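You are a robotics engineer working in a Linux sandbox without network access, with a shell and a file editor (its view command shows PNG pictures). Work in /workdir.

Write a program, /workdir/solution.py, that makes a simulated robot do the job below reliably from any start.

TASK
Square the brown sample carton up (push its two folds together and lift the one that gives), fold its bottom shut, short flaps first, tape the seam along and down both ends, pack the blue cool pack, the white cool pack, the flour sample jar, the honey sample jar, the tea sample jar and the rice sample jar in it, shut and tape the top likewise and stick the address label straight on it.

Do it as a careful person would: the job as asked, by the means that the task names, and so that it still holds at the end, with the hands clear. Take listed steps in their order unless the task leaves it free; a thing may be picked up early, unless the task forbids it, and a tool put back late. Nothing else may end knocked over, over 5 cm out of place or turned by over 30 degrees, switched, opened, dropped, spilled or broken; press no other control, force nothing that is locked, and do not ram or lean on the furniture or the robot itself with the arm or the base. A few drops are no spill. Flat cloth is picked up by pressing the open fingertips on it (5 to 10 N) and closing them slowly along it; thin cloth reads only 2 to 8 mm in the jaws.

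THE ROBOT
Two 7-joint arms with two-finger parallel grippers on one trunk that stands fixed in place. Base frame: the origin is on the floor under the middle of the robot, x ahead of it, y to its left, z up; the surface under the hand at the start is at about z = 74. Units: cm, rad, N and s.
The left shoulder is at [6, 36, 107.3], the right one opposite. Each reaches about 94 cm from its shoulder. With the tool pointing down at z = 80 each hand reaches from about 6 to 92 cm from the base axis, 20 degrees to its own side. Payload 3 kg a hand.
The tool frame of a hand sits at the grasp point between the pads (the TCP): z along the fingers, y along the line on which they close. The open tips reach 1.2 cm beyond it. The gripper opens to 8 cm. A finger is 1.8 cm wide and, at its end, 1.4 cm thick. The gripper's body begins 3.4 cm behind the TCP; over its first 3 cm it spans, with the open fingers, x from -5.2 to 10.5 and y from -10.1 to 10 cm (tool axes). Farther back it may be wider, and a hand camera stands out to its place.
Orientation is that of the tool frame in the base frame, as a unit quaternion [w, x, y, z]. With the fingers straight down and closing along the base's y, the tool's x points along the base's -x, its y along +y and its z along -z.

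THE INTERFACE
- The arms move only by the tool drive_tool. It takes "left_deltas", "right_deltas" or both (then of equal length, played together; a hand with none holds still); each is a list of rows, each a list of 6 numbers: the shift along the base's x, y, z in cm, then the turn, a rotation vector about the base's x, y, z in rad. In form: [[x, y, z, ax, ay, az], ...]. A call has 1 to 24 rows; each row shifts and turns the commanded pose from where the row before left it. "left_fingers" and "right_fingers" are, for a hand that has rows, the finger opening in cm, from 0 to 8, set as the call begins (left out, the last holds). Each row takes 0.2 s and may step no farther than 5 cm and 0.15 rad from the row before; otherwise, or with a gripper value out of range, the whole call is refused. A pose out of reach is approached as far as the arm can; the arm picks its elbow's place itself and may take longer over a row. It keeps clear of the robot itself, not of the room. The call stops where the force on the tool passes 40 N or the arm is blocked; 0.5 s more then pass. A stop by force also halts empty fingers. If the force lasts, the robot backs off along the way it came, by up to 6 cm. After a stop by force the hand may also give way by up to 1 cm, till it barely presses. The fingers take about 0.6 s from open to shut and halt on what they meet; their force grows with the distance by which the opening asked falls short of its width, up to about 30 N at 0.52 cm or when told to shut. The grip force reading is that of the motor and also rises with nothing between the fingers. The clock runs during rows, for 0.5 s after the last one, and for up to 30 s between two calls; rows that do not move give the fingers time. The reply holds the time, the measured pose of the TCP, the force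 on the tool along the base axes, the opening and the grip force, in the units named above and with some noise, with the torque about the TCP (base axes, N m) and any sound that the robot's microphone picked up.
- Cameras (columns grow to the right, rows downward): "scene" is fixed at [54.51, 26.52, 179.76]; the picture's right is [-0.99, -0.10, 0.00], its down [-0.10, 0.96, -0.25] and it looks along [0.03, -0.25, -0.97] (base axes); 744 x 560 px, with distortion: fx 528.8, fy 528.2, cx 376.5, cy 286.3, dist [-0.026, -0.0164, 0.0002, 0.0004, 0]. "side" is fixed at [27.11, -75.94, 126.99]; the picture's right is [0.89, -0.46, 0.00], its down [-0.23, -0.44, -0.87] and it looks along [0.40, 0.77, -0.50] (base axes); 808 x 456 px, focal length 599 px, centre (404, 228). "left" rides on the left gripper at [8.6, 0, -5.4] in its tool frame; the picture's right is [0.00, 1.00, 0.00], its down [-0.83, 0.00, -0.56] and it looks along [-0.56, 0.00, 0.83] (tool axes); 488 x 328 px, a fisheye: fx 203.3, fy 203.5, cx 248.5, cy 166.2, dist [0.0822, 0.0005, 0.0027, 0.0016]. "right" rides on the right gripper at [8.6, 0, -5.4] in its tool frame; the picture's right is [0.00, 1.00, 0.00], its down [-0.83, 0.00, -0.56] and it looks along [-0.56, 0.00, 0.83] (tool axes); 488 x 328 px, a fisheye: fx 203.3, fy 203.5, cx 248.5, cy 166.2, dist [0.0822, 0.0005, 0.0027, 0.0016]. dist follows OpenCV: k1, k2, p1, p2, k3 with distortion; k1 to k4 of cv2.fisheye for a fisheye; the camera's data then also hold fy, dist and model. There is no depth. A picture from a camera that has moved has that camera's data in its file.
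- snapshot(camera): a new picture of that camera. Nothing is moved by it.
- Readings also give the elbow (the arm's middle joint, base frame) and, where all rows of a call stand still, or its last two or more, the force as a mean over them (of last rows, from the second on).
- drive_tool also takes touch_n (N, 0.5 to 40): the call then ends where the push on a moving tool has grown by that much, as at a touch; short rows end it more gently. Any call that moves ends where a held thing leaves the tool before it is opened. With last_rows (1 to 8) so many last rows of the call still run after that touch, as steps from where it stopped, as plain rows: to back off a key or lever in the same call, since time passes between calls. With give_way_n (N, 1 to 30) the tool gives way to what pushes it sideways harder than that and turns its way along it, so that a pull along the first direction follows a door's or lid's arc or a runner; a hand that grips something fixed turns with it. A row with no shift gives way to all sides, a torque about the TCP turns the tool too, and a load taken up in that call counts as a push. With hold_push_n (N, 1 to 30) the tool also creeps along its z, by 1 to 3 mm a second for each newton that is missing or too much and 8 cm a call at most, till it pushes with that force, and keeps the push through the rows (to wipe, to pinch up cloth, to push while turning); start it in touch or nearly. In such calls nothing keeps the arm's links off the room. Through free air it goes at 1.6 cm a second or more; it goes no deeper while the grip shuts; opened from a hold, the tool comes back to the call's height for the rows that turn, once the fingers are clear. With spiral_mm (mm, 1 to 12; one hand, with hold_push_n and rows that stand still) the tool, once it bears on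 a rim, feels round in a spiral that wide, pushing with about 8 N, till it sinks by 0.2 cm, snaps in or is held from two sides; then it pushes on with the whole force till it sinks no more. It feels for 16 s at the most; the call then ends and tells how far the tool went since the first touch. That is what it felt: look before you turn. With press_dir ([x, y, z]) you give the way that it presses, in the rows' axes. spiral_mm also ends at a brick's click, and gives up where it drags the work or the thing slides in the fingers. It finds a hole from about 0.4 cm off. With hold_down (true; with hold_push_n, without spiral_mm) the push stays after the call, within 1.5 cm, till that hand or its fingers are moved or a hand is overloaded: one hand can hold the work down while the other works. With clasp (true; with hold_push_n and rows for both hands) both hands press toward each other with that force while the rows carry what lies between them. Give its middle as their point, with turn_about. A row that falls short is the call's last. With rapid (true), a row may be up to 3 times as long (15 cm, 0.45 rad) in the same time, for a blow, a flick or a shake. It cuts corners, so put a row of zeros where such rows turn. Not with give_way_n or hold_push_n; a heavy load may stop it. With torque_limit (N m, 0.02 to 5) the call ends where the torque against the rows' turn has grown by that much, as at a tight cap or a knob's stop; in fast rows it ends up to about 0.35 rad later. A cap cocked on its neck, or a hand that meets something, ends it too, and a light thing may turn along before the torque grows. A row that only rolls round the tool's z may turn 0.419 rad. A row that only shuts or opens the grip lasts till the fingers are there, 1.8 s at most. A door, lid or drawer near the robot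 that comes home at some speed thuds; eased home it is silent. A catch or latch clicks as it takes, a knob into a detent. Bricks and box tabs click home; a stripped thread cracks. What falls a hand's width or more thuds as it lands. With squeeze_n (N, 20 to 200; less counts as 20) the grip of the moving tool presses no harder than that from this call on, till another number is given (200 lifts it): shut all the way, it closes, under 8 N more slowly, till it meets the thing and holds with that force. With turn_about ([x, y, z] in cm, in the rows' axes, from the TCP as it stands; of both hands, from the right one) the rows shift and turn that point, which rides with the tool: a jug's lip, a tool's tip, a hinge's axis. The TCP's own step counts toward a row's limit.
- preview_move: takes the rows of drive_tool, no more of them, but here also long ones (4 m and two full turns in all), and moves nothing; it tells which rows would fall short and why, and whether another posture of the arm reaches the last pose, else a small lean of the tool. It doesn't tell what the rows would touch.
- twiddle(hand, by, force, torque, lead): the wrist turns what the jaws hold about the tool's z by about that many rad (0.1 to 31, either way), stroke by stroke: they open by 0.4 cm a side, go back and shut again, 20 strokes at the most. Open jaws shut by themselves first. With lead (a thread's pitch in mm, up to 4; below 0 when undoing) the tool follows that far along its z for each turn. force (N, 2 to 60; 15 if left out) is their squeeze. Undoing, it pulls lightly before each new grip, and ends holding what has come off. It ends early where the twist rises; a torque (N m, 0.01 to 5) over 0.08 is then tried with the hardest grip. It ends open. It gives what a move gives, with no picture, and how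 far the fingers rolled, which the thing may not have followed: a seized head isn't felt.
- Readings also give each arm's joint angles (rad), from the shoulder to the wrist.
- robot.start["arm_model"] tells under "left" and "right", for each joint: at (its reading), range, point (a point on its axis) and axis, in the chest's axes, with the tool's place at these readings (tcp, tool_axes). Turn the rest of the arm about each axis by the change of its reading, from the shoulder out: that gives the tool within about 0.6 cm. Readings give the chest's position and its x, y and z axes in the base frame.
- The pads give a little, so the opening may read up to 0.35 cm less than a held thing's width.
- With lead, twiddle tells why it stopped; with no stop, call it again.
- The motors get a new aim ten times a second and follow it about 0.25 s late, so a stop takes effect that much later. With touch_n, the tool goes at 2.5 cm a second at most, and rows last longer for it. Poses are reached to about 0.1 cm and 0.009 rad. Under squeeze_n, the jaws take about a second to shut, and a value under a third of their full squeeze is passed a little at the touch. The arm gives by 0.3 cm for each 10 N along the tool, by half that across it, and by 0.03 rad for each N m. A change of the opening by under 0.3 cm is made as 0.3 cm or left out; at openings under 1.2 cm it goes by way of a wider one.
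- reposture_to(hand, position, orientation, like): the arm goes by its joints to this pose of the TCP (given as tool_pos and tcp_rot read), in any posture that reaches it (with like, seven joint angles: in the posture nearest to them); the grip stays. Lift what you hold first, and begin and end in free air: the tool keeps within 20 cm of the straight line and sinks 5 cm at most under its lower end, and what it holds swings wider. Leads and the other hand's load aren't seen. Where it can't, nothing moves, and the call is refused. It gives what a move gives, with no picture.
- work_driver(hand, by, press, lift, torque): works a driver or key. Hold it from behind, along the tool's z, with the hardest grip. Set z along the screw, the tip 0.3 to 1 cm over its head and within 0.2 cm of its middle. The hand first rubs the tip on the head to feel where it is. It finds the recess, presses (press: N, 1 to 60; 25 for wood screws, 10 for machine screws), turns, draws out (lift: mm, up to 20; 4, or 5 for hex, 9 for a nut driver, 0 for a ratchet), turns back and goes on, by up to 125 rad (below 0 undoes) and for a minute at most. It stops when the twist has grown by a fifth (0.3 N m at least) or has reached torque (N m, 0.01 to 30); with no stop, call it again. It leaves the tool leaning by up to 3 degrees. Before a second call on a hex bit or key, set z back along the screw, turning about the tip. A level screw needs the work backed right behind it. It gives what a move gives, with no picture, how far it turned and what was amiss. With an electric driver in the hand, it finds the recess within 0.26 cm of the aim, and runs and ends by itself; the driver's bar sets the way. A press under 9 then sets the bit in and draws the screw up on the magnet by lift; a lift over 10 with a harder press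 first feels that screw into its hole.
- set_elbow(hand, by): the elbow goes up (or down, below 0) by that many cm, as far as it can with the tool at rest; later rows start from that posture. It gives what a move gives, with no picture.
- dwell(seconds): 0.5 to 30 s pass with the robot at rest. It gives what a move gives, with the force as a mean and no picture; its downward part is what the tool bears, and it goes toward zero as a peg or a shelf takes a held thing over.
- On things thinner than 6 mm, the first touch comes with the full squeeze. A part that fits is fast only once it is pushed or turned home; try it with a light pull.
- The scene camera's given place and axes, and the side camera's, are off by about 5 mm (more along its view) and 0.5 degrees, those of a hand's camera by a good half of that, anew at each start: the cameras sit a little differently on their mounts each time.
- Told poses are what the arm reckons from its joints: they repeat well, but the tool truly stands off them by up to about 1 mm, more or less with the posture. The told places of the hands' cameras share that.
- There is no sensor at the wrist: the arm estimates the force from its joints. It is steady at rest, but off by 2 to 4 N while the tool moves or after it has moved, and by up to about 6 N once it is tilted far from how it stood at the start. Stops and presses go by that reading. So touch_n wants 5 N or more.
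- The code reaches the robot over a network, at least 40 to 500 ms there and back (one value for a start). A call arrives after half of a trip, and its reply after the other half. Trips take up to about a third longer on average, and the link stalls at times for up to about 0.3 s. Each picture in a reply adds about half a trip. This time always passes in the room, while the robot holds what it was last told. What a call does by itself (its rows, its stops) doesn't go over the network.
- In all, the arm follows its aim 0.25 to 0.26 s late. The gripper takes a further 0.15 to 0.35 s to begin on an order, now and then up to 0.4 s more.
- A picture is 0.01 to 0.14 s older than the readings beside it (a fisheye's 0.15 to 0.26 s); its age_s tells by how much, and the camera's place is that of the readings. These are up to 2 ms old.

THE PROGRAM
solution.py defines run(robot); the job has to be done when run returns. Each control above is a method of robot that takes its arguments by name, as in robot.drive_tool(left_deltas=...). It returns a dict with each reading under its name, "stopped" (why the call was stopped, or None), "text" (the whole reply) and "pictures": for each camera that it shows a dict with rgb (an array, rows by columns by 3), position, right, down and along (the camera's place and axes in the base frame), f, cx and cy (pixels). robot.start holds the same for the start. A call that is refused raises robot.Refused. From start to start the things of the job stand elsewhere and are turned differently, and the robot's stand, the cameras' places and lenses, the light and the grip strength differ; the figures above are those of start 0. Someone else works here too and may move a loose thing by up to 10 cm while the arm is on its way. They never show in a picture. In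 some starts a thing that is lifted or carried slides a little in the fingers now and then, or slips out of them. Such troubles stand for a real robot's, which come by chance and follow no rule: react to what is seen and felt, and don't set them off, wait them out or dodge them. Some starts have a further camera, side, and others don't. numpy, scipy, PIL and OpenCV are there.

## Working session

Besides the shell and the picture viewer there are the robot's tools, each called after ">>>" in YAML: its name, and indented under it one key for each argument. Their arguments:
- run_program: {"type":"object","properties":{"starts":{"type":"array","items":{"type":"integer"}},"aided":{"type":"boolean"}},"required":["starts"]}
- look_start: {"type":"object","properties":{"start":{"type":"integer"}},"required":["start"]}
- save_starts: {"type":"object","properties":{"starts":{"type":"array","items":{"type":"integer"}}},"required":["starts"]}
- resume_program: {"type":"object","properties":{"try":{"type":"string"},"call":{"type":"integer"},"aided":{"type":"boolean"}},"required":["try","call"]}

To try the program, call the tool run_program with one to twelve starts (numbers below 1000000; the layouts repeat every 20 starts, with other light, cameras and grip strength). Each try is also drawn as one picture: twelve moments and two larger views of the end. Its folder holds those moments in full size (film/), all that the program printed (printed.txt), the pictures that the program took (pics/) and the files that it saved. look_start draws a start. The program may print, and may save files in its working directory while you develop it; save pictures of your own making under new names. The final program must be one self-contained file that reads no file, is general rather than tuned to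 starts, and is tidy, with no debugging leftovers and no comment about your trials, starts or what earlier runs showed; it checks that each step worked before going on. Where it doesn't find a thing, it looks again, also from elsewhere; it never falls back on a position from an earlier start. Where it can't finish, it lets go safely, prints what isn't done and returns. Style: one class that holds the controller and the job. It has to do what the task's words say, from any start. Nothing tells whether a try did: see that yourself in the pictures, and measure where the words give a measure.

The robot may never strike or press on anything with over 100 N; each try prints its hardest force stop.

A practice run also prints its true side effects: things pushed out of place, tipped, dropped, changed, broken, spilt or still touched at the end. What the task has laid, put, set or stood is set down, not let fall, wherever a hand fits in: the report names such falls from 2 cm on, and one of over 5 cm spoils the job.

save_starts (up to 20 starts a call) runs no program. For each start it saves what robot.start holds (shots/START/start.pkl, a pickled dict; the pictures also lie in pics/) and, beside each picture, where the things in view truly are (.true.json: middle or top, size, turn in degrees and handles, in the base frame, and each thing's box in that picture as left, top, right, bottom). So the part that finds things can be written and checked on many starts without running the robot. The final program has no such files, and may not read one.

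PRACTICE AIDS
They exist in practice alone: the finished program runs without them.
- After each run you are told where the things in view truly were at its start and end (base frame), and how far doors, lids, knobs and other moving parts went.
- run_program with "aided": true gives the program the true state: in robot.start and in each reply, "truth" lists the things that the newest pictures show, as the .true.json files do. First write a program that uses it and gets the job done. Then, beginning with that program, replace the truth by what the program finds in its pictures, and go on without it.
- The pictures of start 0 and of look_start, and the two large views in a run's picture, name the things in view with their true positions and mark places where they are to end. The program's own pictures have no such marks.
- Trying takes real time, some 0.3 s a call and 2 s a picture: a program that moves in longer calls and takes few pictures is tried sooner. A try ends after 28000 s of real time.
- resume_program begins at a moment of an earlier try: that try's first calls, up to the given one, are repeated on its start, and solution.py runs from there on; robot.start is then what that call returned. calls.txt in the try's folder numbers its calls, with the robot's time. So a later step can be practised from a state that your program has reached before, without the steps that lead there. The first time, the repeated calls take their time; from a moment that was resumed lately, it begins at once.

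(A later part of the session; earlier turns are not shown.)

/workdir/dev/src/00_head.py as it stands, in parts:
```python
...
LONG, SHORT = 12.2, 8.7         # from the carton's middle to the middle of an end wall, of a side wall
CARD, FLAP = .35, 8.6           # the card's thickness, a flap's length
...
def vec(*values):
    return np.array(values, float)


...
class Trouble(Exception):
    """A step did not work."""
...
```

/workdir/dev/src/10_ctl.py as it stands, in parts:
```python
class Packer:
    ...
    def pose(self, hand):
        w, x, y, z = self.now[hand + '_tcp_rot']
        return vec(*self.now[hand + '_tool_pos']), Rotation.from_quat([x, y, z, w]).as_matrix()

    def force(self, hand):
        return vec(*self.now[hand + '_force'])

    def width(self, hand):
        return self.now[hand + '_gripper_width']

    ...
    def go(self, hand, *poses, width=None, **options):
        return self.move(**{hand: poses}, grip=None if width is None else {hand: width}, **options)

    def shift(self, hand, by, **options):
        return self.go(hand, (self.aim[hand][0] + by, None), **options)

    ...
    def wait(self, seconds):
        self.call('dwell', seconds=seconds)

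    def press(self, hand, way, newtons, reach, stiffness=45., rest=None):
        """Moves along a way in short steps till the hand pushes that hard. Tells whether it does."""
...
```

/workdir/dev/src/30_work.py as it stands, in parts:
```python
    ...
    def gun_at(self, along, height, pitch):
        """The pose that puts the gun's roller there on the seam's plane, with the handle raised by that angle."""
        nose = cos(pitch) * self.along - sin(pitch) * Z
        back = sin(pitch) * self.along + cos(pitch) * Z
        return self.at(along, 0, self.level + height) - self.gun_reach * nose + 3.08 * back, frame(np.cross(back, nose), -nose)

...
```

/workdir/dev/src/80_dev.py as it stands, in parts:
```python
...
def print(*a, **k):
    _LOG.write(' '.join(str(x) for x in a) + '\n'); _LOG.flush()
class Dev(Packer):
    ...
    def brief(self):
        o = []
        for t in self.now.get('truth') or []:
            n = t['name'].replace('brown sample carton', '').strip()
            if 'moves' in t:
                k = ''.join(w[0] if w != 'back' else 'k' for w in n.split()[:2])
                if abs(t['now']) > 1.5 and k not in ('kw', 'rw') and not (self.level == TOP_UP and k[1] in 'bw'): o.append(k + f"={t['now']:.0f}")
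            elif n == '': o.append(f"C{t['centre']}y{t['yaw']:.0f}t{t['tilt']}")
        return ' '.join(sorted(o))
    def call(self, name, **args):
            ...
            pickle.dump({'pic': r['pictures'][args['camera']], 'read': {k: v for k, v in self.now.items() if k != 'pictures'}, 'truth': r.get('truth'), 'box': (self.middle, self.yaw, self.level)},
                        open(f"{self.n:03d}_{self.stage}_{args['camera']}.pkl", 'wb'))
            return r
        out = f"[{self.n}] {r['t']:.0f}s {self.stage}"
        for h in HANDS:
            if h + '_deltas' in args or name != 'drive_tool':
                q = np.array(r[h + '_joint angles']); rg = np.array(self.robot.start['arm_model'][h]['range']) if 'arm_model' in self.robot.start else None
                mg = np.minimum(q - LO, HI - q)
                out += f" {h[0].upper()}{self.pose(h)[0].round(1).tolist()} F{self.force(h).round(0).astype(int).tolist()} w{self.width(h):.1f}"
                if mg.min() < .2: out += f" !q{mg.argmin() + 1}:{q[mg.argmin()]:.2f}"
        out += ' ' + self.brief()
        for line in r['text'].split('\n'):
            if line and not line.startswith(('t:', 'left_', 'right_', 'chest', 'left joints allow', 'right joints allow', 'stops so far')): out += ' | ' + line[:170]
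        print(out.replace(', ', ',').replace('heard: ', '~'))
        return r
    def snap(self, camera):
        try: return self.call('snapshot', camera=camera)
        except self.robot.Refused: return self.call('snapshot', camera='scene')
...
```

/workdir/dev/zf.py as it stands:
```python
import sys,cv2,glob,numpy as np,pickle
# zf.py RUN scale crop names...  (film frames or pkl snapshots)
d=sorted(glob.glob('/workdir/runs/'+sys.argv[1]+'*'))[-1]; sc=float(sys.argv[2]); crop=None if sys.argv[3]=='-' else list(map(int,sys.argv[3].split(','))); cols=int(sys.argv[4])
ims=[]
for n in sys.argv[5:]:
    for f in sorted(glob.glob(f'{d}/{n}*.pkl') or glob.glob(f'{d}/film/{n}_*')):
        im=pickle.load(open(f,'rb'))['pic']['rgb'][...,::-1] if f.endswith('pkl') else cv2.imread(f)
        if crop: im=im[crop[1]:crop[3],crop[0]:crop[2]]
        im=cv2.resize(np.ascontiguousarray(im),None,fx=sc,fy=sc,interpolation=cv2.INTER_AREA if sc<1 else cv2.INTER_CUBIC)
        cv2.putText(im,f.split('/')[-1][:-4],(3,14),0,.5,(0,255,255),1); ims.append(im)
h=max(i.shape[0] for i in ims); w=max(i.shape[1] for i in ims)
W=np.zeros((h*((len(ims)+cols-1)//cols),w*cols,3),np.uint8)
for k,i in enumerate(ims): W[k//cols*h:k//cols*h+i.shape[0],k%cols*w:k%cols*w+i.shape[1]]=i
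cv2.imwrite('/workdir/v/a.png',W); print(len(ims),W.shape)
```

>>> run_program:
  starts: [2,0,1,6]
  aided: true

```text
start 2: the program ran to its end; ended at 425 s after 200 calls; force stops 0; side effects: none; picture: runs/048_start2/film.png
truly, at the start (base frame, cm): brown sample carton middle [52.5, -5.7, 74.2], turned -88.0 degrees; blue cool pack middle [50.2, 21.9, 75.2], turned -26.0 degrees; brown sample carton inside top [48.0, -5.8, 82.8], turned -88.0 degrees; white cool pack middle [68.3, 32.2, 75.2], turned 154.0 degrees; flour sample jar middle [43.7, 13.0, 76.0], turned -93.0 degrees; honey sample jar middle [52.3, 36.8, 76.0], turned -82.0 degrees; tea sample jar middle [78.6, 5.1, 76.0], turned -75.0 degrees; rice sample jar middle [61.1, 12.6, 76.0], turned 64.0 degrees; address label middle [75.0, 18.3, 81.5], turned -89.0 degrees; brown sample carton left bottom flap middle [43.3, -2.5, 74.9], turned to 0.0 degrees (shut 90.0, open 0.0); brown sample carton front bottom flap middle [43.1, -6.0, 74.2], turned to 0.0 degrees (shut 90.0, open 0.0); brown sample carton left wall middle [52.3, -2.1, 74.9], turned to 2.0 degrees (shut 90.0, open 0.0); brown sample carton back bottom flap middle [43.7, -23.0, 75.2], turned to 0.0 degrees (shut 90.0, open 0.0); brown sample carton back wall middle [53.1, -22.6, 75.2], turned to 178.0 degrees (shut 90.0, open 0.0); brown sample carton left top flap middle [61.3, -1.8, 74.9], turned to 0.0 degrees (shut 90.0, open 0.0); brown sample carton right bottom flap middle [44.2, -26.5, 74.5], turned to -0.0 degrees (shut 90.0, open 0.0)
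truly, at the end (base frame, cm): brown sample carton middle [45.2, -19.9, 79.2], turned 90.0 degrees; blue cool pack middle [57.8, -10.7, 75.9], turned -96.0 degrees; brown sample carton inside top [53.9, -19.8, 74.8], turned 90.0 degrees; white cool pack middle [68.3, 32.2, 75.2], turned 154.0 degrees; flour sample jar middle [43.7, 13.0, 76.0], turned -93.0 degrees; honey sample jar middle [52.3, 36.8, 76.0], turned -82.0 degrees; tea sample jar middle [78.6, 5.1, 76.0], turned -75.0 degrees; rice sample jar middle [61.1, 12.6, 76.0], turned 64.0 degrees; address label middle [75.0, 18.3, 81.5], turned -89.0 degrees; label feeder middle [77.6, 18.3, 77.7], turned -89.0 degrees; brown sample carton left top flap middle [54.0, -32.1, 88.2], turned to -1.5 degrees (shut 90.0, open 0.0); brown sample carton front top flap middle [45.2, -19.9, 88.6], turned to -0.1 degrees (shut 90.0, open 0.0); brown sample carton left wall middle [54.0, -32.0, 79.2], turned to 90.0 degrees (shut 90.0, open 0.0); brown sample carton back top flap middle [62.6, -19.8, 88.6], turned to -0.1 degrees (shut 90.0, open 0.0); brown sample carton left bottom flap middle [54.0, -27.7, 74.6], turned to 89.9 degrees (shut 90.0, open 0.0); brown sample carton right top flap middle [53.8, -7.6, 88.2], turned to 0.0 degrees (shut 90.0, open 0.0)
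truly, parts that move: brown sample carton left bottom flap turns from 90 (shut) to 0 (open) degrees: 0 at the start, 0 to 148.6 on the way, 89.9 at the end; brown sample carton front bottom flap turns from 90 (shut) to 0 (open) degrees: 0 at the start, 0 to 90.3 on the way, 90.2 at the end; brown sample carton left wall turns from 90 (shut) to 0 (open) degrees: 2 at the start, 2 to 118.8 on the way, 90 at the end; brown sample carton back bottom flap turns from 90 (shut) to 0 (open) degrees: 0 at the start, -0.5 to 90.4 on the way, 90 at the end; brown sample carton back wall turns from 90 (shut) to 0 (open) degrees: 178 at the start, 45.8 to 178 on the way, 90 at the end; brown sample carton left top flap turns from 90 (shut) to 0 (open) degrees: 0 at the start, -1.5 to 0 on the way, -1.5 at the end; brown sample carton right bottom flap turns from 90 (shut) to 0 (open) degrees: -0 at the start, -0 to 146.6 on the way, 89.9 at the end; brown sample carton right wall turns from 90 (shut) to 0 (open) degrees: 2 at the start, 2 to 134.2 on the way, 90 at the end

start 0: the program ran to its end; ended at 218 s after 111 calls; force stops 0; side effects: out carton back bottom is still touched; out carton front bottom is still touched; picture: runs/048_start0/film.png
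truly, at the start (base frame, cm): brown sample carton middle [64.1, -9.6, 74.2], turned -91.0 degrees; blue cool pack middle [57.0, 22.4, 75.2], turned 174.0 degrees; brown sample carton inside top [59.6, -9.5, 82.8], turned -91.0 degrees; white cool pack middle [66.5, 29.7, 75.2], turned -96.0 degrees; flour sample jar middle [47.8, 0.5, 76.0], turned 0.0 degrees; honey sample jar middle [60.6, 39.3, 76.0], turned -96.0 degrees; tea sample jar middle [63.7, 9.2, 76.0], turned -168.0 degrees; rice sample jar middle [65.0, 20.2, 76.0], turned 169.0 degrees; address label middle [79.0, 12.3, 81.5], turned -68.0 degrees; brown sample carton left wall middle [64.1, -6.1, 74.9], turned to 2.0 degrees (shut 90.0, open 0.0); brown sample carton left bottom flap middle [55.1, -6.0, 74.9], turned to 0.0 degrees (shut 90.0, open 0.0); brown sample carton front bottom flap middle [54.7, -9.5, 74.2], turned to 0.0 degrees (shut 90.0, open 0.0); brown sample carton back wall middle [63.9, -26.6, 75.2], turned to 178.0 degrees (shut 90.0, open 0.0); brown sample carton back bottom flap middle [54.5, -26.4, 75.2], turned to 0.0 degrees (shut 90.0, open 0.0); brown sample carton left top flap middle [73.1, -6.2, 74.9], turned to 0.0 degrees (shut 90.0, open 0.0); brown sample carton front top flap middle [73.5, -9.7, 74.2], turned to 0.0 degrees (shut 90.0, open 0.0)
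truly, at the end (base frame, cm): brown sample carton middle [54.5, -11.9, 87.6], turned -159.0 degrees; blue cool pack middle [57.0, 22.4, 75.2], turned 174.0 degrees; brown sample carton inside top [57.6, -20.1, 92.1], turned -159.0 degrees; white cool pack middle [66.5, 29.7, 75.2], turned -96.0 degrees; flour sample jar middle [47.8, 0.5, 76.0], turned 0.0 degrees; honey sample jar middle [60.6, 39.3, 76.0], turned -96.0 degrees; tea sample jar middle [63.7, 9.2, 76.0], turned -168.0 degrees; rice sample jar middle [65.0, 20.2, 76.0], turned 169.0 degrees; address label middle [79.0, 12.3, 81.5], turned -68.0 degrees; brown sample carton right bottom flap middle [50.3, -22.8, 92.3], turned to 90.0 degrees (shut 90.0, open 0.0); brown sample carton right wall middle [46.3, -24.4, 87.6], turned to 90.3 degrees (shut 90.0, open 0.0); brown sample carton back bottom flap middle [59.2, -24.1, 92.7], turned to 90.1 degrees (shut 90.0, open 0.0); brown sample carton front bottom flap middle [56.1, -16.0, 92.7], turned to 90.3 degrees (shut 90.0, open 0.0); brown sample carton back wall middle [60.8, -28.2, 87.6], turned to 89.7 degrees (shut 90.0, open 0.0); brown sample carton left bottom flap middle [65.0, -17.3, 92.3], turned to 90.0 degrees (shut 90.0, open 0.0); brown sample carton right top flap middle [46.2, -24.4, 78.6], turned to -0.0 degrees (shut 90.0, open 0.0)
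truly, parts that move: brown sample carton left wall turns from 90 (shut) to 0 (open) degrees: 2 at the start, 2 to 135 on the way, 90.3 at the end; brown sample carton left bottom flap turns from 90 (shut) to 0 (open) degrees: 0 at the start, 0 to 142.3 on the way, 90 at the end; brown sample carton front bottom flap turns from 90 (shut) to 0 (open) degrees: 0 at the start, 0 to 90.3 on the way, 90.3 at the end; brown sample carton back wall turns from 90 (shut) to 0 (open) degrees: 178 at the start, 45 to 178 on the way, 89.7 at the end; brown sample carton back bottom flap turns from 90 (shut) to 0 (open) degrees: 0 at the start, 0 to 90.1 on the way, 90.1 at the end; brown sample carton left top flap turns from 90 (shut) to 0 (open) degrees: 0 at the start, 0 to 0 on the way, 0 at the end; brown sample carton front top flap turns from 90 (shut) to 0 (open) degrees: 0 at the start, 0 to 1.5 on the way, 1.5 at the end; brown sample carton right bottom flap turns from 90 (shut) to 0 (open) degrees: -0 at the start, -0 to 146.3 on the way, 90 at the end

start 1: the program ran to its end; ended at 117 s after 69 calls; force stops 0; side effects: none; picture: runs/048_start1/film.png
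truly, at the start (base frame, cm): brown sample carton middle [51.8, -9.5, 74.2], turned -62.0 degrees; blue cool pack middle [36.6, 25.6, 75.2], turned -78.0 degrees; brown sample carton inside top [47.9, -11.6, 82.8], turned -62.0 degrees; white cool pack middle [62.6, 28.0, 75.2], turned 106.0 degrees; flour sample jar middle [38.1, 9.5, 76.0], turned -96.0 degrees; honey sample jar middle [49.8, 10.3, 76.0], turned -83.0 degrees; tea sample jar middle [47.4, 18.5, 76.0], turned 71.0 degrees; rice sample jar middle [49.5, 37.9, 76.0], turned 170.0 degrees; address label middle [63.0, 12.1, 81.5], turned -98.0 degrees; brown sample carton left wall middle [50.2, -6.4, 74.9], turned to 2.0 degrees (shut 90.0, open 0.0); brown sample carton left bottom flap middle [42.2, -10.7, 74.9], turned to 0.0 degrees (shut 90.0, open 0.0); brown sample carton front bottom flap middle [43.6, -14.0, 74.2], turned to 0.0 degrees (shut 90.0, open 0.0); brown sample carton left top flap middle [58.1, -2.1, 74.9], turned to 0.0 degrees (shut 90.0, open 0.0); brown sample carton front top flap middle [60.1, -5.1, 74.2], turned to 0.0 degrees (shut 90.0, open 0.0); brown sample carton back wall middle [59.9, -24.5, 75.2], turned to 178.0 degrees (shut 90.0, open 0.0); brown sample carton back bottom flap middle [51.6, -28.9, 75.2], turned to 0.0 degrees (shut 90.0, open 0.0)
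truly, at the end (base frame, cm): brown sample carton middle [53.8, -11.2, 74.2], turned -64.0 degrees; blue cool pack middle [36.6, 25.6, 75.2], turned -78.0 degrees; brown sample carton inside top [49.8, -13.2, 82.8], turned -64.0 degrees; white cool pack middle [62.6, 28.0, 75.2], turned 106.0 degrees; flour sample jar middle [38.1, 9.5, 76.0], turned -96.0 degrees; honey sample jar middle [49.8, 10.3, 76.0], turned -83.0 degrees; tea sample jar middle [47.4, 18.5, 76.0], turned 71.0 degrees; rice sample jar middle [49.5, 37.9, 76.0], turned 170.0 degrees; address label middle [63.0, 12.1, 81.5], turned -98.0 degrees; brown sample carton back wall middle [60.6, -24.9, 82.1], turned to 153.8 degrees (shut 90.0, open 0.0); brown sample carton left wall middle [51.9, -7.2, 78.3], turned to 26.2 degrees (shut 90.0, open 0.0); brown sample carton left bottom flap middle [43.8, -11.2, 78.3], turned to 0.0 degrees (shut 90.0, open 0.0); brown sample carton back bottom flap middle [52.1, -29.0, 82.1], turned to 0.1 degrees (shut 90.0, open 0.0); brown sample carton right bottom flap middle [54.5, -32.8, 77.9], turned to -0.0 degrees (shut 90.0, open 0.0); brown sample carton front bottom flap middle [45.4, -15.3, 74.2], turned to 0.0 degrees (shut 90.0, open 0.0); brown sample carton back top flap middle [69.0, -20.7, 82.1], turned to 0.0 degrees (shut 90.0, open 0.0)
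truly, parts that move: brown sample carton left wall turns from 90 (shut) to 0 (open) degrees: 2 at the start, 2 to 81.7 on the way, 26.2 at the end; brown sample carton left bottom flap turns from 90 (shut) to 0 (open) degrees: 0 at the start, 0 to 0 on the way, 0 at the end; brown sample carton front bottom flap turns from 90 (shut) to 0 (open) degrees: 0 at the start, 0 to 0.1 on the way, 0 at the end; brown sample carton left top flap turns from 90 (shut) to 0 (open) degrees: 0 at the start, 0 to 0 on the way, 0 at the end; brown sample carton front top flap turns from 90 (shut) to 0 (open) degrees: 0 at the start, 0 to 0.2 on the way, 0.2 at the end; brown sample carton back wall turns from 90 (shut) to 0 (open) degrees: 178 at the start, 98.3 to 178 on the way, 153.8 at the end; brown sample carton back bottom flap turns from 90 (shut) to 0 (open) degrees: 0 at the start, 0 to 0.1 on the way, 0.1 at the end; brown sample carton right bottom flap turns from 90 (shut) to 0 (open) degrees: -0 at the start, -0 to -0 on the way, -0 at the end

start 6: the program ran to its end; ended at 283 s after 151 calls; force stops 0; side effects: out carton front bottom is still touched; out gun is still touched; picture: runs/048_start6/film.png
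truly, at the start (base frame, cm): brown sample carton middle [43.0, -12.3, 74.2], turned -84.0 degrees; blue cool pack middle [53.6, 31.8, 75.2], turned -148.0 degrees; brown sample carton inside top [38.6, -12.7, 82.8], turned -84.0 degrees; white cool pack middle [35.4, 30.0, 75.2], turned -103.0 degrees; flour sample jar middle [29.1, 2.9, 76.0], turned 32.0 degrees; honey sample jar middle [44.6, 6.3, 76.0], turned -131.0 degrees; tea sample jar middle [28.9, 12.4, 76.0], turned 73.0 degrees; rice sample jar middle [32.7, 22.1, 76.0], turned 178.0 degrees; address label middle [56.3, 14.7, 81.5], turned -92.0 degrees; brown sample carton back top flap middle [54.1, -28.2, 75.2], turned to 0.0 degrees (shut 90.0, open 0.0); label feeder middle [58.9, 14.6, 77.7], turned -92.0 degrees; brown sample carton front top flap middle [52.4, -11.3, 74.2], turned to 0.0 degrees (shut 90.0, open 0.0); brown sample carton left top flap middle [51.6, -7.8, 74.9], turned to 0.0 degrees (shut 90.0, open 0.0); brown sample carton back wall middle [44.8, -29.2, 75.2], turned to 178.0 degrees (shut 90.0, open 0.0); brown sample carton right top flap middle [54.1, -31.7, 74.5], turned to -0.0 degrees (shut 90.0, open 0.0); leaflet middle [77.1, -18.9, 87.3], turned -98.0 degrees
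truly, at the end (base frame, cm): brown sample carton middle [47.7, -8.8, 87.6], turned -153.0 degrees; blue cool pack middle [53.6, 31.8, 75.2], turned -148.0 degrees; brown sample carton inside top [51.7, -16.5, 92.1], turned -153.0 degrees; white cool pack middle [35.4, 30.0, 75.2], turned -103.0 degrees; flour sample jar middle [29.1, 2.9, 76.0], turned 32.0 degrees; honey sample jar middle [44.6, 6.3, 76.0], turned -131.0 degrees; tea sample jar middle [28.9, 12.4, 76.0], turned 73.0 degrees; rice sample jar middle [32.7, 22.1, 76.0], turned 178.0 degrees; address label middle [56.3, 14.7, 81.5], turned -92.0 degrees; brown sample carton front bottom flap middle [49.7, -12.7, 92.7], turned to 90.3 degrees (shut 90.0, open 0.0); brown sample carton right bottom flap middle [44.9, -19.9, 92.2], turned to 91.9 degrees (shut 90.0, open 0.0); red tape gun middle [32.2, -25.7, 101.1], turned 20.0 degrees; brown sample carton right wall middle [41.2, -22.0, 87.6], turned to 92.1 degrees (shut 90.0, open 0.0); brown sample carton back bottom flap middle [54.9, -21.4, 95.9], turned to 42.7 degrees (shut 90.0, open 0.0); brown sample carton left bottom flap middle [59.1, -12.9, 92.3], turned to 90.3 degrees (shut 90.0, open 0.0); brown sample carton front top flap middle [47.8, -8.9, 78.3], turned to 0.6 degrees (shut 90.0, open 0.0)
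truly, parts that move: brown sample carton back top flap turns from 90 (shut) to 0 (open) degrees: 0 at the start, 0 to 0.1 on the way, 0.1 at the end; brown sample carton front top flap turns from 90 (shut) to 0 (open) degrees: 0 at the start, 0 to 2.7 on the way, 0.6 at the end; brown sample carton left top flap turns from 90 (shut) to 0 (open) degrees: 0 at the start, 0 to 0 on the way, 0 at the end; brown sample carton back wall turns from 90 (shut) to 0 (open) degrees: 178 at the start, 45 to 178 on the way, 91.1 at the end; brown sample carton right top flap turns from 90 (shut) to 0 (open) degrees: -0 at the start, -0 to -0 on the way, -0 at the end; brown sample carton right wall turns from 90 (shut) to 0 (open) degrees: 2 at the start, 2 to 135 on the way, 92.1 at the end; brown sample carton right bottom flap turns from 90 (shut) to 0 (open) degrees: -0 at the start, -0 to 148.2 on the way, 91.9 at the end; brown sample carton back bottom flap turns from 90 (shut) to 0 (open) degrees: 0 at the start, -0.2 to 90.3 on the way, 42.7 at the end
```

```bash
cd /workdir/dev; ./sm 4; for s in 2 0 1; do echo; tail -9 ../runs/048_start$s/log.txt | sed -E 's/ (fb|kb|lb|rb)=90//g' | cut -c1-170; done
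```

```text
## 048_start0 last long maxoff 4.2
   survey  note table 44.79 55.60 79.99
   park  MOVED red tape gun [ 74.1 -55.9 76.9] -> [ 64.4 -64.2 76.9] yaw 0.0 tilt 0
   square  note fold 1.01 [-0. -3. -0.]
   square  note fold 2.47 [0. 0. 0.]
   TROUBLE the long flaps are not under the left hand
## 048_start1 last stand maxoff 8.2
   survey  note table 29.79 56.20 77.39
   park  MOVED red tape gun [ 57.5 -55.9 76.9] -> [ 57. -64.3 76.9] yaw 0.0 tilt 0
   square  note fold 2.22 [0. 0. 0.]
   TROUBLE the carton was not felt between the hands
## 048_start2 last pack maxoff 4.2
   survey  note table 39.59 56.20 82.79
   park  MOVED red tape gun [ 64.2 -54.4 76.9] -> [ 64.3 -64.4 76.9] yaw 0.0 tilt 0
   square  note fold 2.14 [0. 0. 0.]
   tape  note far 1.05 top 0.78
   tape  note near -0.84
   pack  MOVED blue pack [50.2 21.9 75.2] -> [ 57.6 -17.3 75.8] yaw -90.0 tilt 6
   [199] 425s pack L[68.4,33.2,84.4] F[-1,2,0] w7.4 | the left forearm leant on something,up to 19 N | stopped in row 7 (left hand): the arm was blocked
   TROUBLE stopped in row 7 (left hand): the arm was blocked
## 048_start6 last tape maxoff 4.0
   survey  note spot tape gun 0.45 [ 51. -51.2 357.4] err [-0.7 1.2 -1.6] BAD
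   survey  note table 19.79 53.40 65.39
   park  MOVED red tape gun [ 48.2 -53.3 76.9] -> [ 48.2 -64.3 76.9] yaw 0.0 tilt 0
   square  note spot flat carton 0.46 [ 43.4 -19.6 5.5] err [-0.5 1.2 -0.5] BAD
   square  note fold -0.54 [-0. -3. -0.]
   square  note spot flat carton 0.45 [ 43.4 -22.2 6. ] err [-0.5 1.2 -0. ] BAD
   square  note fold 1.85 [0. 0. 0.]
   tape  note far 0.11 top 1.3
   tape  note near -1.19
   TROUBLE the tape was not cut

[197] 422s pack L[68.3,32.8,94.0] F[0,0,0] w8.0 
   note spot white cool pack 0.74 [68.1 32.3 62.8] err [-0.2  0.1 -1.2] 
   note spot flour sample jar 0 None
   note spot honey sample jar 0.76 [51.9 37.2 10.3] err [-0.4  0.4  0. ] 
   note spot tea sample jar 0 None
   note spot rice sample jar 0.25 [54.9 38.3 45.8] err [-6.2 25.7  0. ] 
   note grasp 1.4697577013869632 [68.46 33.08 76.1 ] 62.781931248266844 7.4
[199] 425s pack L[68.4,33.2,84.4] F[-1,2,0] w7.4  | the left forearm leant on something,up to 19 N | stopped in row 7 (left hand): the arm was blocked; the commanded pose
TROUBLE stopped in row 7 (left hand): the arm was blocked; the commanded pose is now the measured one

[103] 211s long L[50.2,-22.9,94.9] F[0,1,10] w5.9 C[54.5,-11.9,87.6]y-159t90 fb=83 kb=83 lb=89 rb=89
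[104] 212s long L[50.2,-22.9,94.7] F[1,1,9] w5.9 C[54.5,-11.9,87.6]y-159t90 fb=86 kb=85
[105] 213s long L[50.2,-22.9,94.4] F[0,2,11] w5.9 C[54.5,-11.9,87.6]y-159t90 fb=88 kb=87
[106] 214s long L[50.2,-22.9,94.3] F[0,2,11] w5.9 C[54.5,-11.9,87.6]y-159t90 fb=89 kb=89
[107] 215s long L[50.2,-23.0,94.2] F[0,1,13] w5.9 C[54.5,-11.9,87.6]y-159t90
[108] 216s long L[50.2,-23.0,94.2] F[0,1,15] w5.9 C[54.5,-12.0,87.6]y-159t90
[109] 217s long L[50.2,-23.0,94.2] F[0,0,16] w5.9 C[54.5,-11.9,87.6]y-159t90
[110] 218s long L[50.2,-23.0,94.2] F[0,0,16] w5.9 C[54.5,-11.9,87.6]y-159t90
TROUBLE the long flaps are not under the left hand

[61] 109s stand L[47.6,-7.0,88.4] F[-2,-3,0] w3.0 !q5:2.83 R[63.7,-36.7,88.4] F[6,0,0] w3.0 C[53.7,-13.6,74.2]y-61t0 lw=27
[62] 110s stand L[48.9,-9.4,88.4] F[-2,-1,3] w3.0 !q5:2.85 R[62.3,-34.3,88.5] F[6,-1,-1] w3.0 C[53.7,-12.4,74.2]y-62t0 lw=27
[63] 112s stand L[49.0,-9.6,88.5] F[-2,-2,0] w3.0 !q5:2.85 R[62.3,-34.1,88.5] F[5,-1,0] w3.0 C[53.7,-12.2,74.2]y-62t0 lw=27
[64] 112s stand L[49.2,-9.8,88.4] F[-3,-4,2] w3.0 !q5:2.85 R[62.1,-33.9,88.5] F[5,-1,0] w3.0 C[53.7,-12.0,74.2]y-62t0 lw=27
[65] 114s stand L[49.2,-10.0,88.5] F[-2,-2,1] w3.0 !q5:2.85 R[62.0,-33.7,88.4] F[5,-2,0] w3.0 C[53.8,-11.8,74.2]y-63t0 lw=26
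[66] 114s stand L[49.4,-10.2,88.4] F[-2,-3,2] w3.0 !q5:2.85 R[61.9,-33.5,88.5] F[5,-1,0] w3.0 C[53.8,-11.6,74.2]y-63t0 lw=26
[67] 116s stand L[49.5,-10.3,88.4] F[-3,-2,0] w3.0 !q5:2.85 R[61.8,-33.3,88.5] F[6,-1,0] w3.0 C[53.8,-11.4,74.2]y-63t0 lw=26
[68] 116s stand L[49.6,-10.6,88.5] F[-2,-5,0] w3.0 !q5:2.86 R[61.7,-33.1,88.5] F[6,-1,0] w3.0 C[53.8,-11.2,74.2]y-64t0 lw=26
TROUBLE the carton was not felt between the hands
```

```bash
cd /workdir/dev; f(){ sed -n "/^== $2 /,/^== /p" ../runs/$1/log.txt | sed -E 's/ (fb|kb|lb|rb)=90//g; s/^\[([0-9]+)\] [0-9]+s [a-z0-9]+/\1/' | cut -c1-${3:-150}; }; f 048_start1 square | tail -42; f 048_start0 long | tail -14
```

```text
   note fold 2.2210132400702953 [0. 0. 0.]
22 L[44.7,3.3,78.5] F[-2,-1,1] w4.0 R[64.4,-32.8,79.5] F[1,-2,0] w8.0 C[51.8,-9.5,74.2]y-62t0 lw=2
23 L[44.7,3.3,75.5] F[0,-1,1] w4.0 R[64.4,-32.8,76.6] F[1,0,0] w8.0 C[51.8,-9.5,74.2]y-62t0 lw=2
24 L[45.1,2.6,75.5] F[-1,-1,-1] w4.0 R[64.0,-32.0,76.6] F[1,-2,1] w8.0 C[51.8,-9.5,74.2]y-62t0 lw=2
25 L[45.1,2.5,75.5] F[-1,-1,-1] w4.0 R[63.9,-31.9,76.6] F[1,-2,1] w8.0 C[51.8,-9.5,74.2]y-62t0 lw=2
26 L[45.1,2.4,75.5] F[-1,-2,0] w4.0 R[63.9,-31.8,76.6] F[1,-1,1] w8.0 C[51.8,-9.5,74.2]y-62t0 lw=2
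27 L[45.3,2.4,75.5] F[-2,-1,2] w4.0 R[63.8,-31.7,76.6] F[2,-1,1] w8.0 C[51.8,-9.5,74.2]y-62t0 lw=2
28 L[45.3,2.3,75.5] F[-1,0,1] w4.0 R[63.8,-31.7,76.6] F[2,-2,1] w8.0 C[51.8,-9.5,74.2]y-62t0 lw=2
29 L[45.3,2.2,75.5] F[0,2,1] w4.0 R[63.8,-31.6,76.5] F[1,-1,1] w8.0 C[51.8,-9.5,74.2]y-62t0 lw=2
30 L[45.4,2.1,75.5] F[-1,-1,0] w4.0 R[63.7,-31.5,76.6] F[1,-2,1] w8.0 C[51.8,-9.4,74.2]y-62t0 lw=2
31 L[45.5,2.0,75.5] F[-1,1,0] w4.0 R[63.7,-31.4,76.6] F[2,-2,0] w8.0 C[51.7,-9.4,74.2]y-61t0 lw=2
32 L[45.5,2.0,75.4] F[-2,3,0] w4.0 R[63.6,-31.4,76.6] F[4,-4,-1] w8.0 C[51.7,-9.4,74.2]y-61t0 lw=2
33 L[45.4,2.0,75.4] F[-3,4,1] w4.0 R[63.6,-31.4,76.6] F[5,-6,-1] w8.0 C[51.7,-9.4,74.2]y-61t0 lw=2
34 L[45.4,2.0,75.4] F[-3,4,0] w4.0 R[63.6,-31.3,79.6] F[3,-5,-1] w8.0 C[51.7,-9.4,75.1]y-61t4 lw=2
35 L[45.4,2.0,75.4] F[-3,4,1] w4.0 R[63.5,-31.3,79.7] F[4,-7,1] w8.0 C[51.6,-9.4,75.1]y-61t4 lw=2
36 L[45.4,2.0,75.4] F[-4,6,2] w4.0 R[63.5,-31.2,79.7] F[5,-9,0] w8.0 C[51.6,-9.3,74.8]y-61t3 lw=5
37 L[45.4,2.1,75.4] F[-5,7,2] w4.0 R[63.3,-31.0,79.7] F[6,-9,0] w8.0 C[51.6,-9.3,74.2]y-61t0 lw=12
38 L[45.4,2.1,75.4] F[-6,8,2] w4.0 R[63.3,-30.9,79.8] F[7,-11,1] w8.0 C[51.6,-9.3,74.2]y-61t0 lw=13
39 L[51.2,-8.5,76.4] F[-2,2,1] w4.0 R[62.9,-30.2,94.0] F[2,-1,0] w8.0 C[57.8,-20.3,74.8]y-62t3 lw=77
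40 L[51.2,-8.4,76.0] F[-4,3,3] w4.0 R[62.7,-29.7,93.1] F[3,-4,1] w8.0 C[57.7,-20.4,74.3]y-62t1 lw=81
41 R[62.7,-29.7,92.8] F[3,-3,1] w8.0 C[57.8,-20.4,74.2]y-62t0 lw=82
42 R[62.7,-29.7,92.8] F[2,-4,5] w8.0 C[57.8,-20.4,74.2]y-62t0 lw=82
43 R[62.7,-29.7,92.8] F[2,-4,7] w8.0 C[57.8,-20.4,74.2]y-62t0 lw=82
44 R[62.8,-29.8,92.8] F[2,-5,9] w8.0 C[57.8,-20.4,74.2]y-62t0 lw=81
45 R[62.8,-29.8,92.7] F[3,-4,11] w8.0 C[57.8,-20.4,74.2]y-61t0 lw=81
46 L[50.7,-7.6,75.9] F[-1,0,-1] w4.0 C[57.8,-20.4,74.2]y-61t0 lw=81
47 L[43.1,6.4,100.8] F[-1,0,1] w4.0 C[54.4,-14.7,74.2]y-61t0 lw=56
48 R[62.1,-28.6,92.3] F[2,-1,1] w8.0 C[53.7,-13.6,74.2]y-61t0 lw=27
49 R[61.5,-27.6,92.2] F[2,-2,1] w8.0 C[53.7,-13.6,74.2]y-61t0 lw=27
50 R[60.9,-26.5,91.9] F[2,-1,1] w8.0 C[53.7,-13.6,74.2]y-61t0 lw=27
51 R[60.4,-25.5,91.7] F[2,-1,-1] w8.0 C[53.7,-13.6,74.2]y-61t0 lw=27
52 R[59.8,-24.5,91.3] F[3,-2,1] w8.0 C[53.7,-13.6,74.2]y-61t0 lw=27
53 R[59.3,-23.5,90.9] F[2,-1,1] w8.0 C[53.7,-13.6,74.2]y-61t0 lw=27
54 R[58.7,-22.5,90.4] F[2,-2,-1] w8.0 C[53.7,-13.6,74.2]y-61t0 lw=27
55 R[58.3,-21.6,89.8] F[2,0,1] w8.0 C[53.7,-13.6,74.2]y-61t0 lw=27
56 R[57.8,-20.8,89.2] F[1,-1,0] w8.0 C[53.7,-13.6,74.2]y-61t0 lw=27
57 R[57.4,-20.1,88.3] F[2,-2,0] w8.0 C[53.7,-13.6,74.2]y-61t0 lw=27
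58 R[57.3,-19.8,88.0] F[1,-1,1] w8.0 C[53.7,-13.6,74.2]y-61t0 lw=27
59 L[43.0,6.4,100.8] F[2,1,0] w4.0 R[57.3,-19.8,88.0] F[1,-1,1] w8.0 C[53.7,-13.6,74.2]y-61t0 lw=27
60 R[63.1,-30.5,99.4] F[2,-1,0] w8.0 C[53.7,-13.6,74.2]y-61t0 lw=27
   box off [8.2 4.6 0.3] [ 57.85 -20.75]
== stand at call 60 qL [ 0.1 -0.2  0.6  2.4  0.1  0.9 -0.5] qR [ 0.2  0.2 -0.2  2.   0.2  1.  -0.5]
98 L[55.2,-12.5,91.4] F[-1,5,8] w8.0 R[60.6,-27.8,91.3] F[-2,-5,8] w8.0 C[54.6,-11.9,87.6]y-160t90 fb=87 kb=89
99 L[55.2,-12.5,91.3] F[0,4,7] w8.0 R[60.6,-27.7,91.3] F[-2,-5,7] w8.0 C[54.6,-11.9,87.6]y-160t90 fb=88 kb=89
100 L[51.8,-3.5,104.3] F[0,0,0] w8.0 R[63.7,-36.7,104.4] F[-2,0,0] w8.0 C[54.5,-11.8,87.6]y-159t90 fb=49 kb=50 lb=88 lw=90 rb=89
101 R[44.9,-42.0,110.0] F[0,2,2] w8.0 C[54.5,-11.8,87.6]y-159t90 fb=49 kb=50 lb=88 lw=90 rb=89
102 L[50.2,-22.8,101.3] F[-1,2,1] w6.0 C[54.5,-11.8,87.6]y-159t90 fb=49 kb=50 lb=88 rb=89
103 L[50.2,-22.9,94.9] F[0,1,10] w5.9 C[54.5,-11.9,87.6]y-159t90 fb=83 kb=83 lb=89 rb=89
104 L[50.2,-22.9,94.7] F[1,1,9] w5.9 C[54.5,-11.9,87.6]y-159t90 fb=86 kb=85
105 L[50.2,-22.9,94.4] F[0,2,11] w5.9 C[54.5,-11.9,87.6]y-159t90 fb=88 kb=87
106 L[50.2,-22.9,94.3] F[0,2,11] w5.9 C[54.5,-11.9,87.6]y-159t90 fb=89 kb=89
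107 L[50.2,-23.0,94.2] F[0,1,13] w5.9 C[54.5,-11.9,87.6]y-159t90
108 L[50.2,-23.0,94.2] F[0,1,15] w5.9 C[54.5,-12.0,87.6]y-159t90
109 L[50.2,-23.0,94.2] F[0,0,16] w5.9 C[54.5,-11.9,87.6]y-159t90
110 L[50.2,-23.0,94.2] F[0,0,16] w5.9 C[54.5,-11.9,87.6]y-159t90
TROUBLE the long flaps are not under the left hand
```

```bash
cd /workdir/dev; f(){ sed -n "/^== $2 /,/^== /p" ../runs/$1/log.txt | sed -E 's/ (fb|kb|lb|rb)=90//g; s/^\[([0-9]+)\] [0-9]+s [a-z0-9]+/\1/' | cut -c1-${3:-150}; }; grep "box off" ../runs/048_start6/log.txt; f 048_start6 long | tail -8;  f 048_start6 gun; f 048_start6 tape
```

```text
   box off [0. 4. 0.] [ 43.87 -26.63]
   box off [ 0.  -0.1  1. ] [ 53.4 -20. ]
   box off [ 0.2 -0.1  0. ] [ 53.4 -20. ]
   box off [ 0.4 -0.   0. ] [ 47.9 -20. ]
   box off [ 0.4 -0.3  0. ] [ 47.9 -20. ]
   box off [ 0.4 -0.3  0. ] [ 47.9 -20. ]
101 L[40.3,-22.8,94.2] F[0,1,10] w5.9 C[45.4,-11.8,87.6]y-160t90 fb=89 kb=89
102 L[40.3,-22.7,94.2] F[0,1,12] w5.9 C[45.4,-11.8,87.6]y-160t90
103 L[40.3,-22.8,94.2] F[0,1,16] w5.9 C[45.4,-11.9,87.6]y-160t90
104 L[40.3,-22.8,94.1] F[0,2,18] w5.9 C[45.4,-11.9,87.6]y-160t90
105 L[40.3,-22.8,94.1] F[0,2,18] w5.9 C[45.4,-11.9,87.6]y-160t90
106 L[40.3,-22.8,94.1] F[0,2,20] w5.9 C[45.5,-11.9,87.6]y-160t90
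   box off [ 0.4 -0.3  0. ] [ 47.9 -20. ]
== gun at call 106 qL [ 0.5  0.7  0.7  1.6 -0.7  1.1  1.8] qR [-0.  -0.5 -0.1  2.5 -0.1  1.1 -0.1]
== gun at call 106 qL [ 0.5  0.7  0.7  1.6 -0.7  1.1  1.8] qR [-0.  -0.5 -0.1  2.5 -0.1  1.1 -0.1]
107 R[47.5,-63.3,99.9] F[0,0,0] w8.0 C[45.5,-11.9,87.6]y-160t90
   note spot tape gun 0.56 [ 51.5 -62.7 359.9] err [-0.3  0.6 -0.1] 
109 R[43.3,-65.6,81.8] F[-1,1,2] w6.0 C[45.4,-11.9,87.6]y-160t90
110 R[43.3,-65.6,76.8] F[-1,-1,1] w6.0 C[45.5,-11.9,87.6]y-160t90
111 R[43.3,-65.6,76.8] F[-2,-1,1] w2.2 C[45.5,-11.9,87.6]y-160t90
112 R[43.3,-65.6,79.8] F[0,2,-4] w2.2 C[45.5,-11.9,87.6]y-160t90
113 R[43.2,-65.5,109.8] F[0,0,-4] w2.2 C[45.4,-11.9,87.6]y-160t90
   box off [ 0.4 -0.3  0. ] [ 47.9 -20. ]
== tape at call 113 qL [ 0.5  0.7  0.7  1.6 -0.7  1.1  1.8] qR [-0.2 -0.3 -0.4  2.3 -0.1  1.1 -0.6]
== tape at call 113 qL [ 0.5  0.7  0.7  1.6 -0.7  1.1  1.8] qR [-0.2 -0.3 -0.4  2.3 -0.1  1.1 -0.6]
114 R[63.8,-19.7,115.6] F[-1,-3,2] w2.2 C[45.4,-11.9,87.6]y-160t90
115 R[64.7,-13.9,106.2] F[1,-1,3] w2.2 C[45.5,-11.9,87.6]y-160t90
116 R[63.8,-14.2,106.1] F[1,-1,2] w2.2 C[45.5,-11.9,87.6]y-160t90
117 R[63.5,-14.3,106.2] F[1,-1,2] w2.2 C[45.5,-11.9,87.6]y-160t90
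118 R[63.1,-14.5,106.2] F[1,0,2] w2.2 C[45.5,-11.9,87.6]y-160t90
119 R[62.7,-14.7,106.1] F[1,1,3] w2.2 C[45.5,-11.9,87.6]y-160t90
120 R[62.4,-14.8,106.2] F[4,1,3] w2.2 C[45.5,-11.9,87.6]y-160t90
121 R[62.2,-14.9,106.2] F[6,0,2] w2.2 C[45.4,-11.9,87.6]y-160t90
122 R[62.1,-14.9,106.2] F[6,0,2] w2.2 C[45.4,-11.9,87.6]y-160t90
123 R[61.9,-15.0,106.2] F[5,0,2] w2.2 C[45.4,-11.9,87.6]y-160t90
124 R[61.7,-15.0,106.2] F[6,1,2] w2.2 C[45.4,-11.9,87.6]y-160t90
125 R[61.7,-15.0,106.2] F[6,1,2] w2.2 C[45.4,-11.9,87.6]y-160t90
126 R[61.1,-15.2,113.0] F[1,1,3] w2.2 C[45.4,-11.9,87.6]y-160t90
127 R[60.4,-15.4,113.3] F[3,1,11] w2.2 C[45.4,-11.9,87.6]y-160t90
   note far 0.11970286204110003 top 1.3
128 R[54.1,-17.7,113.1] F[2,0,11] w2.2 C[45.4,-11.9,87.6]y-160t90
129 L[40.3,-22.7,95.2] F[-2,0,2] w6.0 C[45.4,-11.8,87.6]y-160t90 kb=80
130 L[45.2,-12.7,94.7] F[-2,1,1] w8.0 C[45.6,-10.6,87.6]y-165t90 kb=53 lw=90
131 L[45.2,-12.7,94.4] F[-1,2,1] w8.0 C[45.6,-10.6,87.6]y-165t90 kb=53 lw=90
132 L[45.3,-12.7,94.2] F[-1,1,4] w8.0 C[45.6,-10.6,87.6]y-165t90 kb=53 lw=90
133 L[45.3,-12.7,94.2] F[-1,2,9] w8.0 C[45.6,-10.6,87.6]y-165t90 kb=53 lw=90
134 L[45.3,-12.8,94.2] F[0,2,13] w8.0 C[45.7,-10.7,87.6]y-165t90 kb=53 lw=90
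135 L[45.3,-12.8,94.2] F[0,2,13] w8.0 C[45.7,-10.6,87.6]y-165t90 kb=53 lw=90
136 L[45.3,-12.8,94.2] F[0,2,15] w8.0 C[45.7,-10.6,87.6]y-165t90 kb=53 lw=90
137 R[44.9,-21.0,112.6] F[11,6,4] w2.7 C[45.4,-10.9,87.6]y-166t90 kb=53
138 R[33.6,-25.1,110.3] F[2,1,8] w2.4 C[45.4,-10.8,87.6]y-166t90 ft=2 kb=42 lb=91 rb=92
139 R[25.0,-28.2,107.8] F[1,-1,7] w2.4 !q4:2.88 C[45.4,-10.8,87.6]y-166t90 ft=2 kb=39 lb=91 rb=92
140 R[23.4,-28.8,107.8] F[0,-1,8] w2.4 !q4:2.91 C[45.4,-10.8,87.6]y-166t90 ft=2 kb=42 lb=91 rb=92
141 R[22.2,-29.1,106.9] F[-12,-4,24] w2.4 !q4:2.93 C[45.6,-10.7,87.6]y-166t90 ft=2 kb=42 rb=92
142 R[22.3,-29.1,106.9] F[-14,-5,24] w2.4 !q4:2.93 C[45.7,-10.6,87.6]y-165t90 ft=2 kb=42 rb=92
143 R[22.5,-29.0,106.9] F[-19,-6,27] w2.4 !q4:2.92 C[45.8,-10.6,87.6]y-165t90 ft=2 kb=42 rb=92
   note near -1.191171063367694
144 R[22.4,-29.1,105.3] F[-22,-9,28] w2.6 !q4:2.93 C[46.3,-10.1,87.6]y-163t90 ft=3 kb=43 rb=92
145 R[22.5,-29.1,103.7] F[-24,-10,25] w2.8 !q4:2.93 C[46.8,-9.8,87.6]y-160t90 ft=2 kb=43 rb=92
146 R[22.5,-29.1,102.2] F[-19,-10,23] w3.0 !q4:2.93 C[47.1,-9.5,87.6]y-158t90 ft=2 kb=43 rb=92
147 R[24.5,-28.3,104.0] F[-23,-12,25] w3.1 !q4:2.90 C[47.6,-9.1,87.6]y-155t90 ft=2 kb=43 rb=92
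148 R[26.0,-27.8,104.1] F[0,-1,3] w2.4 !q4:2.86 C[47.7,-8.8,87.6]y-153t90 kb=43 rb=92
149 R[27.2,-27.3,104.8] F[-1,-1,1] w2.4 !q4:2.84 C[47.7,-8.8,87.6]y-153t90 kb=43 rb=92
150 R[28.5,-27.0,105.3] F[-2,0,1] w2.3 C[47.7,-8.8,87.6]y-153t90 kb=43 rb=92
TROUBLE the tape was not cut
```

```bash
cd /workdir/dev; grep -c "~" ../runs/048_start*/log.txt; python3 - <<'E'
import pickle,glob
for d in sorted(glob.glob('/workdir/runs/048*')):
    f=sorted(glob.glob(d+'/*end*pkl'))[-1]; r=pickle.load(open(f,'rb'))['read']; print(d[-7:], r['right_gripper_width'], r['right_gripper_force'], r['left_gripper_width'], r['left_gripper_force'], r['left_elbow'], r['left_joint angles'])
E
ls ../runs/048_start6/film; python3 zf.py 048_start6 1 - 2 10 11
```

```text
../runs/048_start0/log.txt:0
../runs/048_start1/log.txt:0
../runs/048_start2/log.txt:10
../runs/048_start6/log.txt:0
_start0 7.96 0.1 5.92 0.0 [23.6, 15.81, 126.01] [0.78, 0.712, 0.241, 1.388, -0.358, 1.038, 1.492]
_start1 3.04 0.1 3.01 0.1 [27.61, 27.71, 130.3] [0.175, 0.564, 0.572, 2.246, 2.857, 0.972, -0.984]
_start2 4.96 0.1 7.39 0.1 [29.5, 43.01, 128.92] [-0.469, 0.621, 0.552, 1.93, -0.628, 0.717, -1.566]
_start6 2.34 28.4 8.0 0.0 [29.09, 32.39, 130.1] [-0.169, 0.656, 1.115, 2.019, -0.778, 0.735, 0.145]
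00_0s.png
01_21s.png
02_39s.png
03_57s.png
04_73s.png
05_89s.png
06_117s.png
07_143s.png
08_180s.png
09_212s.png
10_249s.png
11_283s.png
2 (400, 1280, 3)
```

View /workdir/v/a.png

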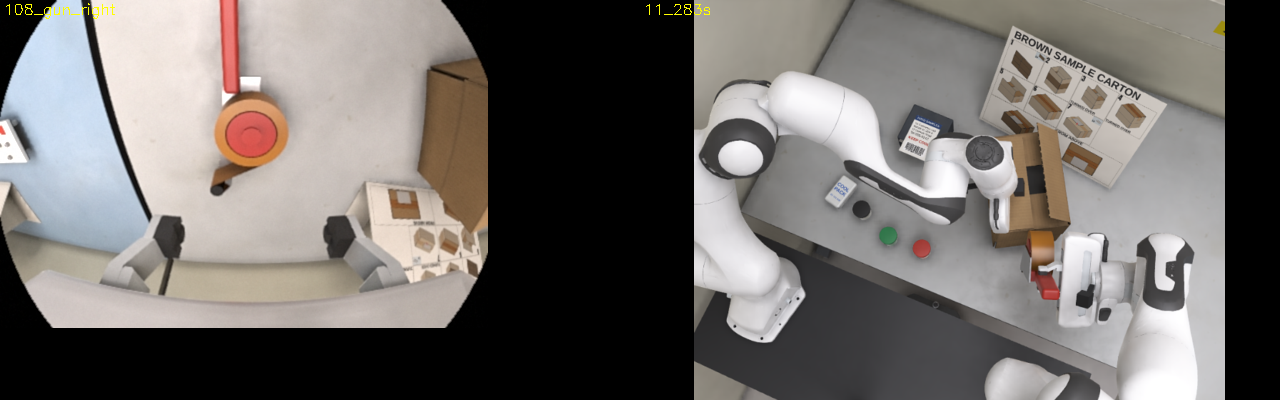

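```bash
cd /workdir/dev; python3 - <<'E'
def sub(f,a,b):
    s=open(f).read(); assert s.count(a)==1,(f,a,s.count(a)); open(f,'w').write(s.replace(a,b))
sub('src/80_dev.py',''' w{self.width(h):.1f}"
''',''' w{self.width(h):.1f}"
                if r[h + '_gripper_force'] > 8: out += f"g{r[h + '_gripper_force']:.0f}"
                if h == 'left' and r['left_elbow'][1] > 39: out += f" elb{r['left_elbow'][1]:.0f}"
''')
sub('src/80_dev.py','''            elif n == '':''','''            elif 'gun' in n and t['centre'][2] > 85:
                p, axes = self.pose('right'); o.append(f"G{((vec(*t['centre']) - p) @ axes).round(1).tolist()}")
            elif n == '':''')
E
cat > x1.py <<'E'
def tape_seam(self):
    end = LONG + CARD / 2
    _, upright = self.gun_at(0, 0, 86)
    aside = self.gun_at(6, 4, 86)[0] - 18 * self.across
    self.go('right', (aside, upright), self.gun_at(end + 3.5, 4, 86), step=3, turn=.1)
    self.snap('side')
    self.go('right', self.gun_at(end -1, 4, 86), self.gun_at(end -1, 2.5, 86), (None, None), (None, None), step=.5)
    rest = self.force('right'); a = end - 1
    self.go('right', self.gun_at(a, 1.8, 86), (None, None), (None, None), step=.5)
    for n in (4, 7, 10, 14):
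        self.press('right', -Z, n, 2, 35, rest)
        self.shift('right', -2.5 * self.along, step=.6); self.wait(.5)
        print('   stroke', n, (self.force('right') - rest))
    self.snap('side'); self.snap('scene')
    raise Trouble('end')
Dev.tape_seam = tape_seam
E
./b notruth from=048_start6:tape x=x1.py
```

```text
resume 048_start6 call 113
```

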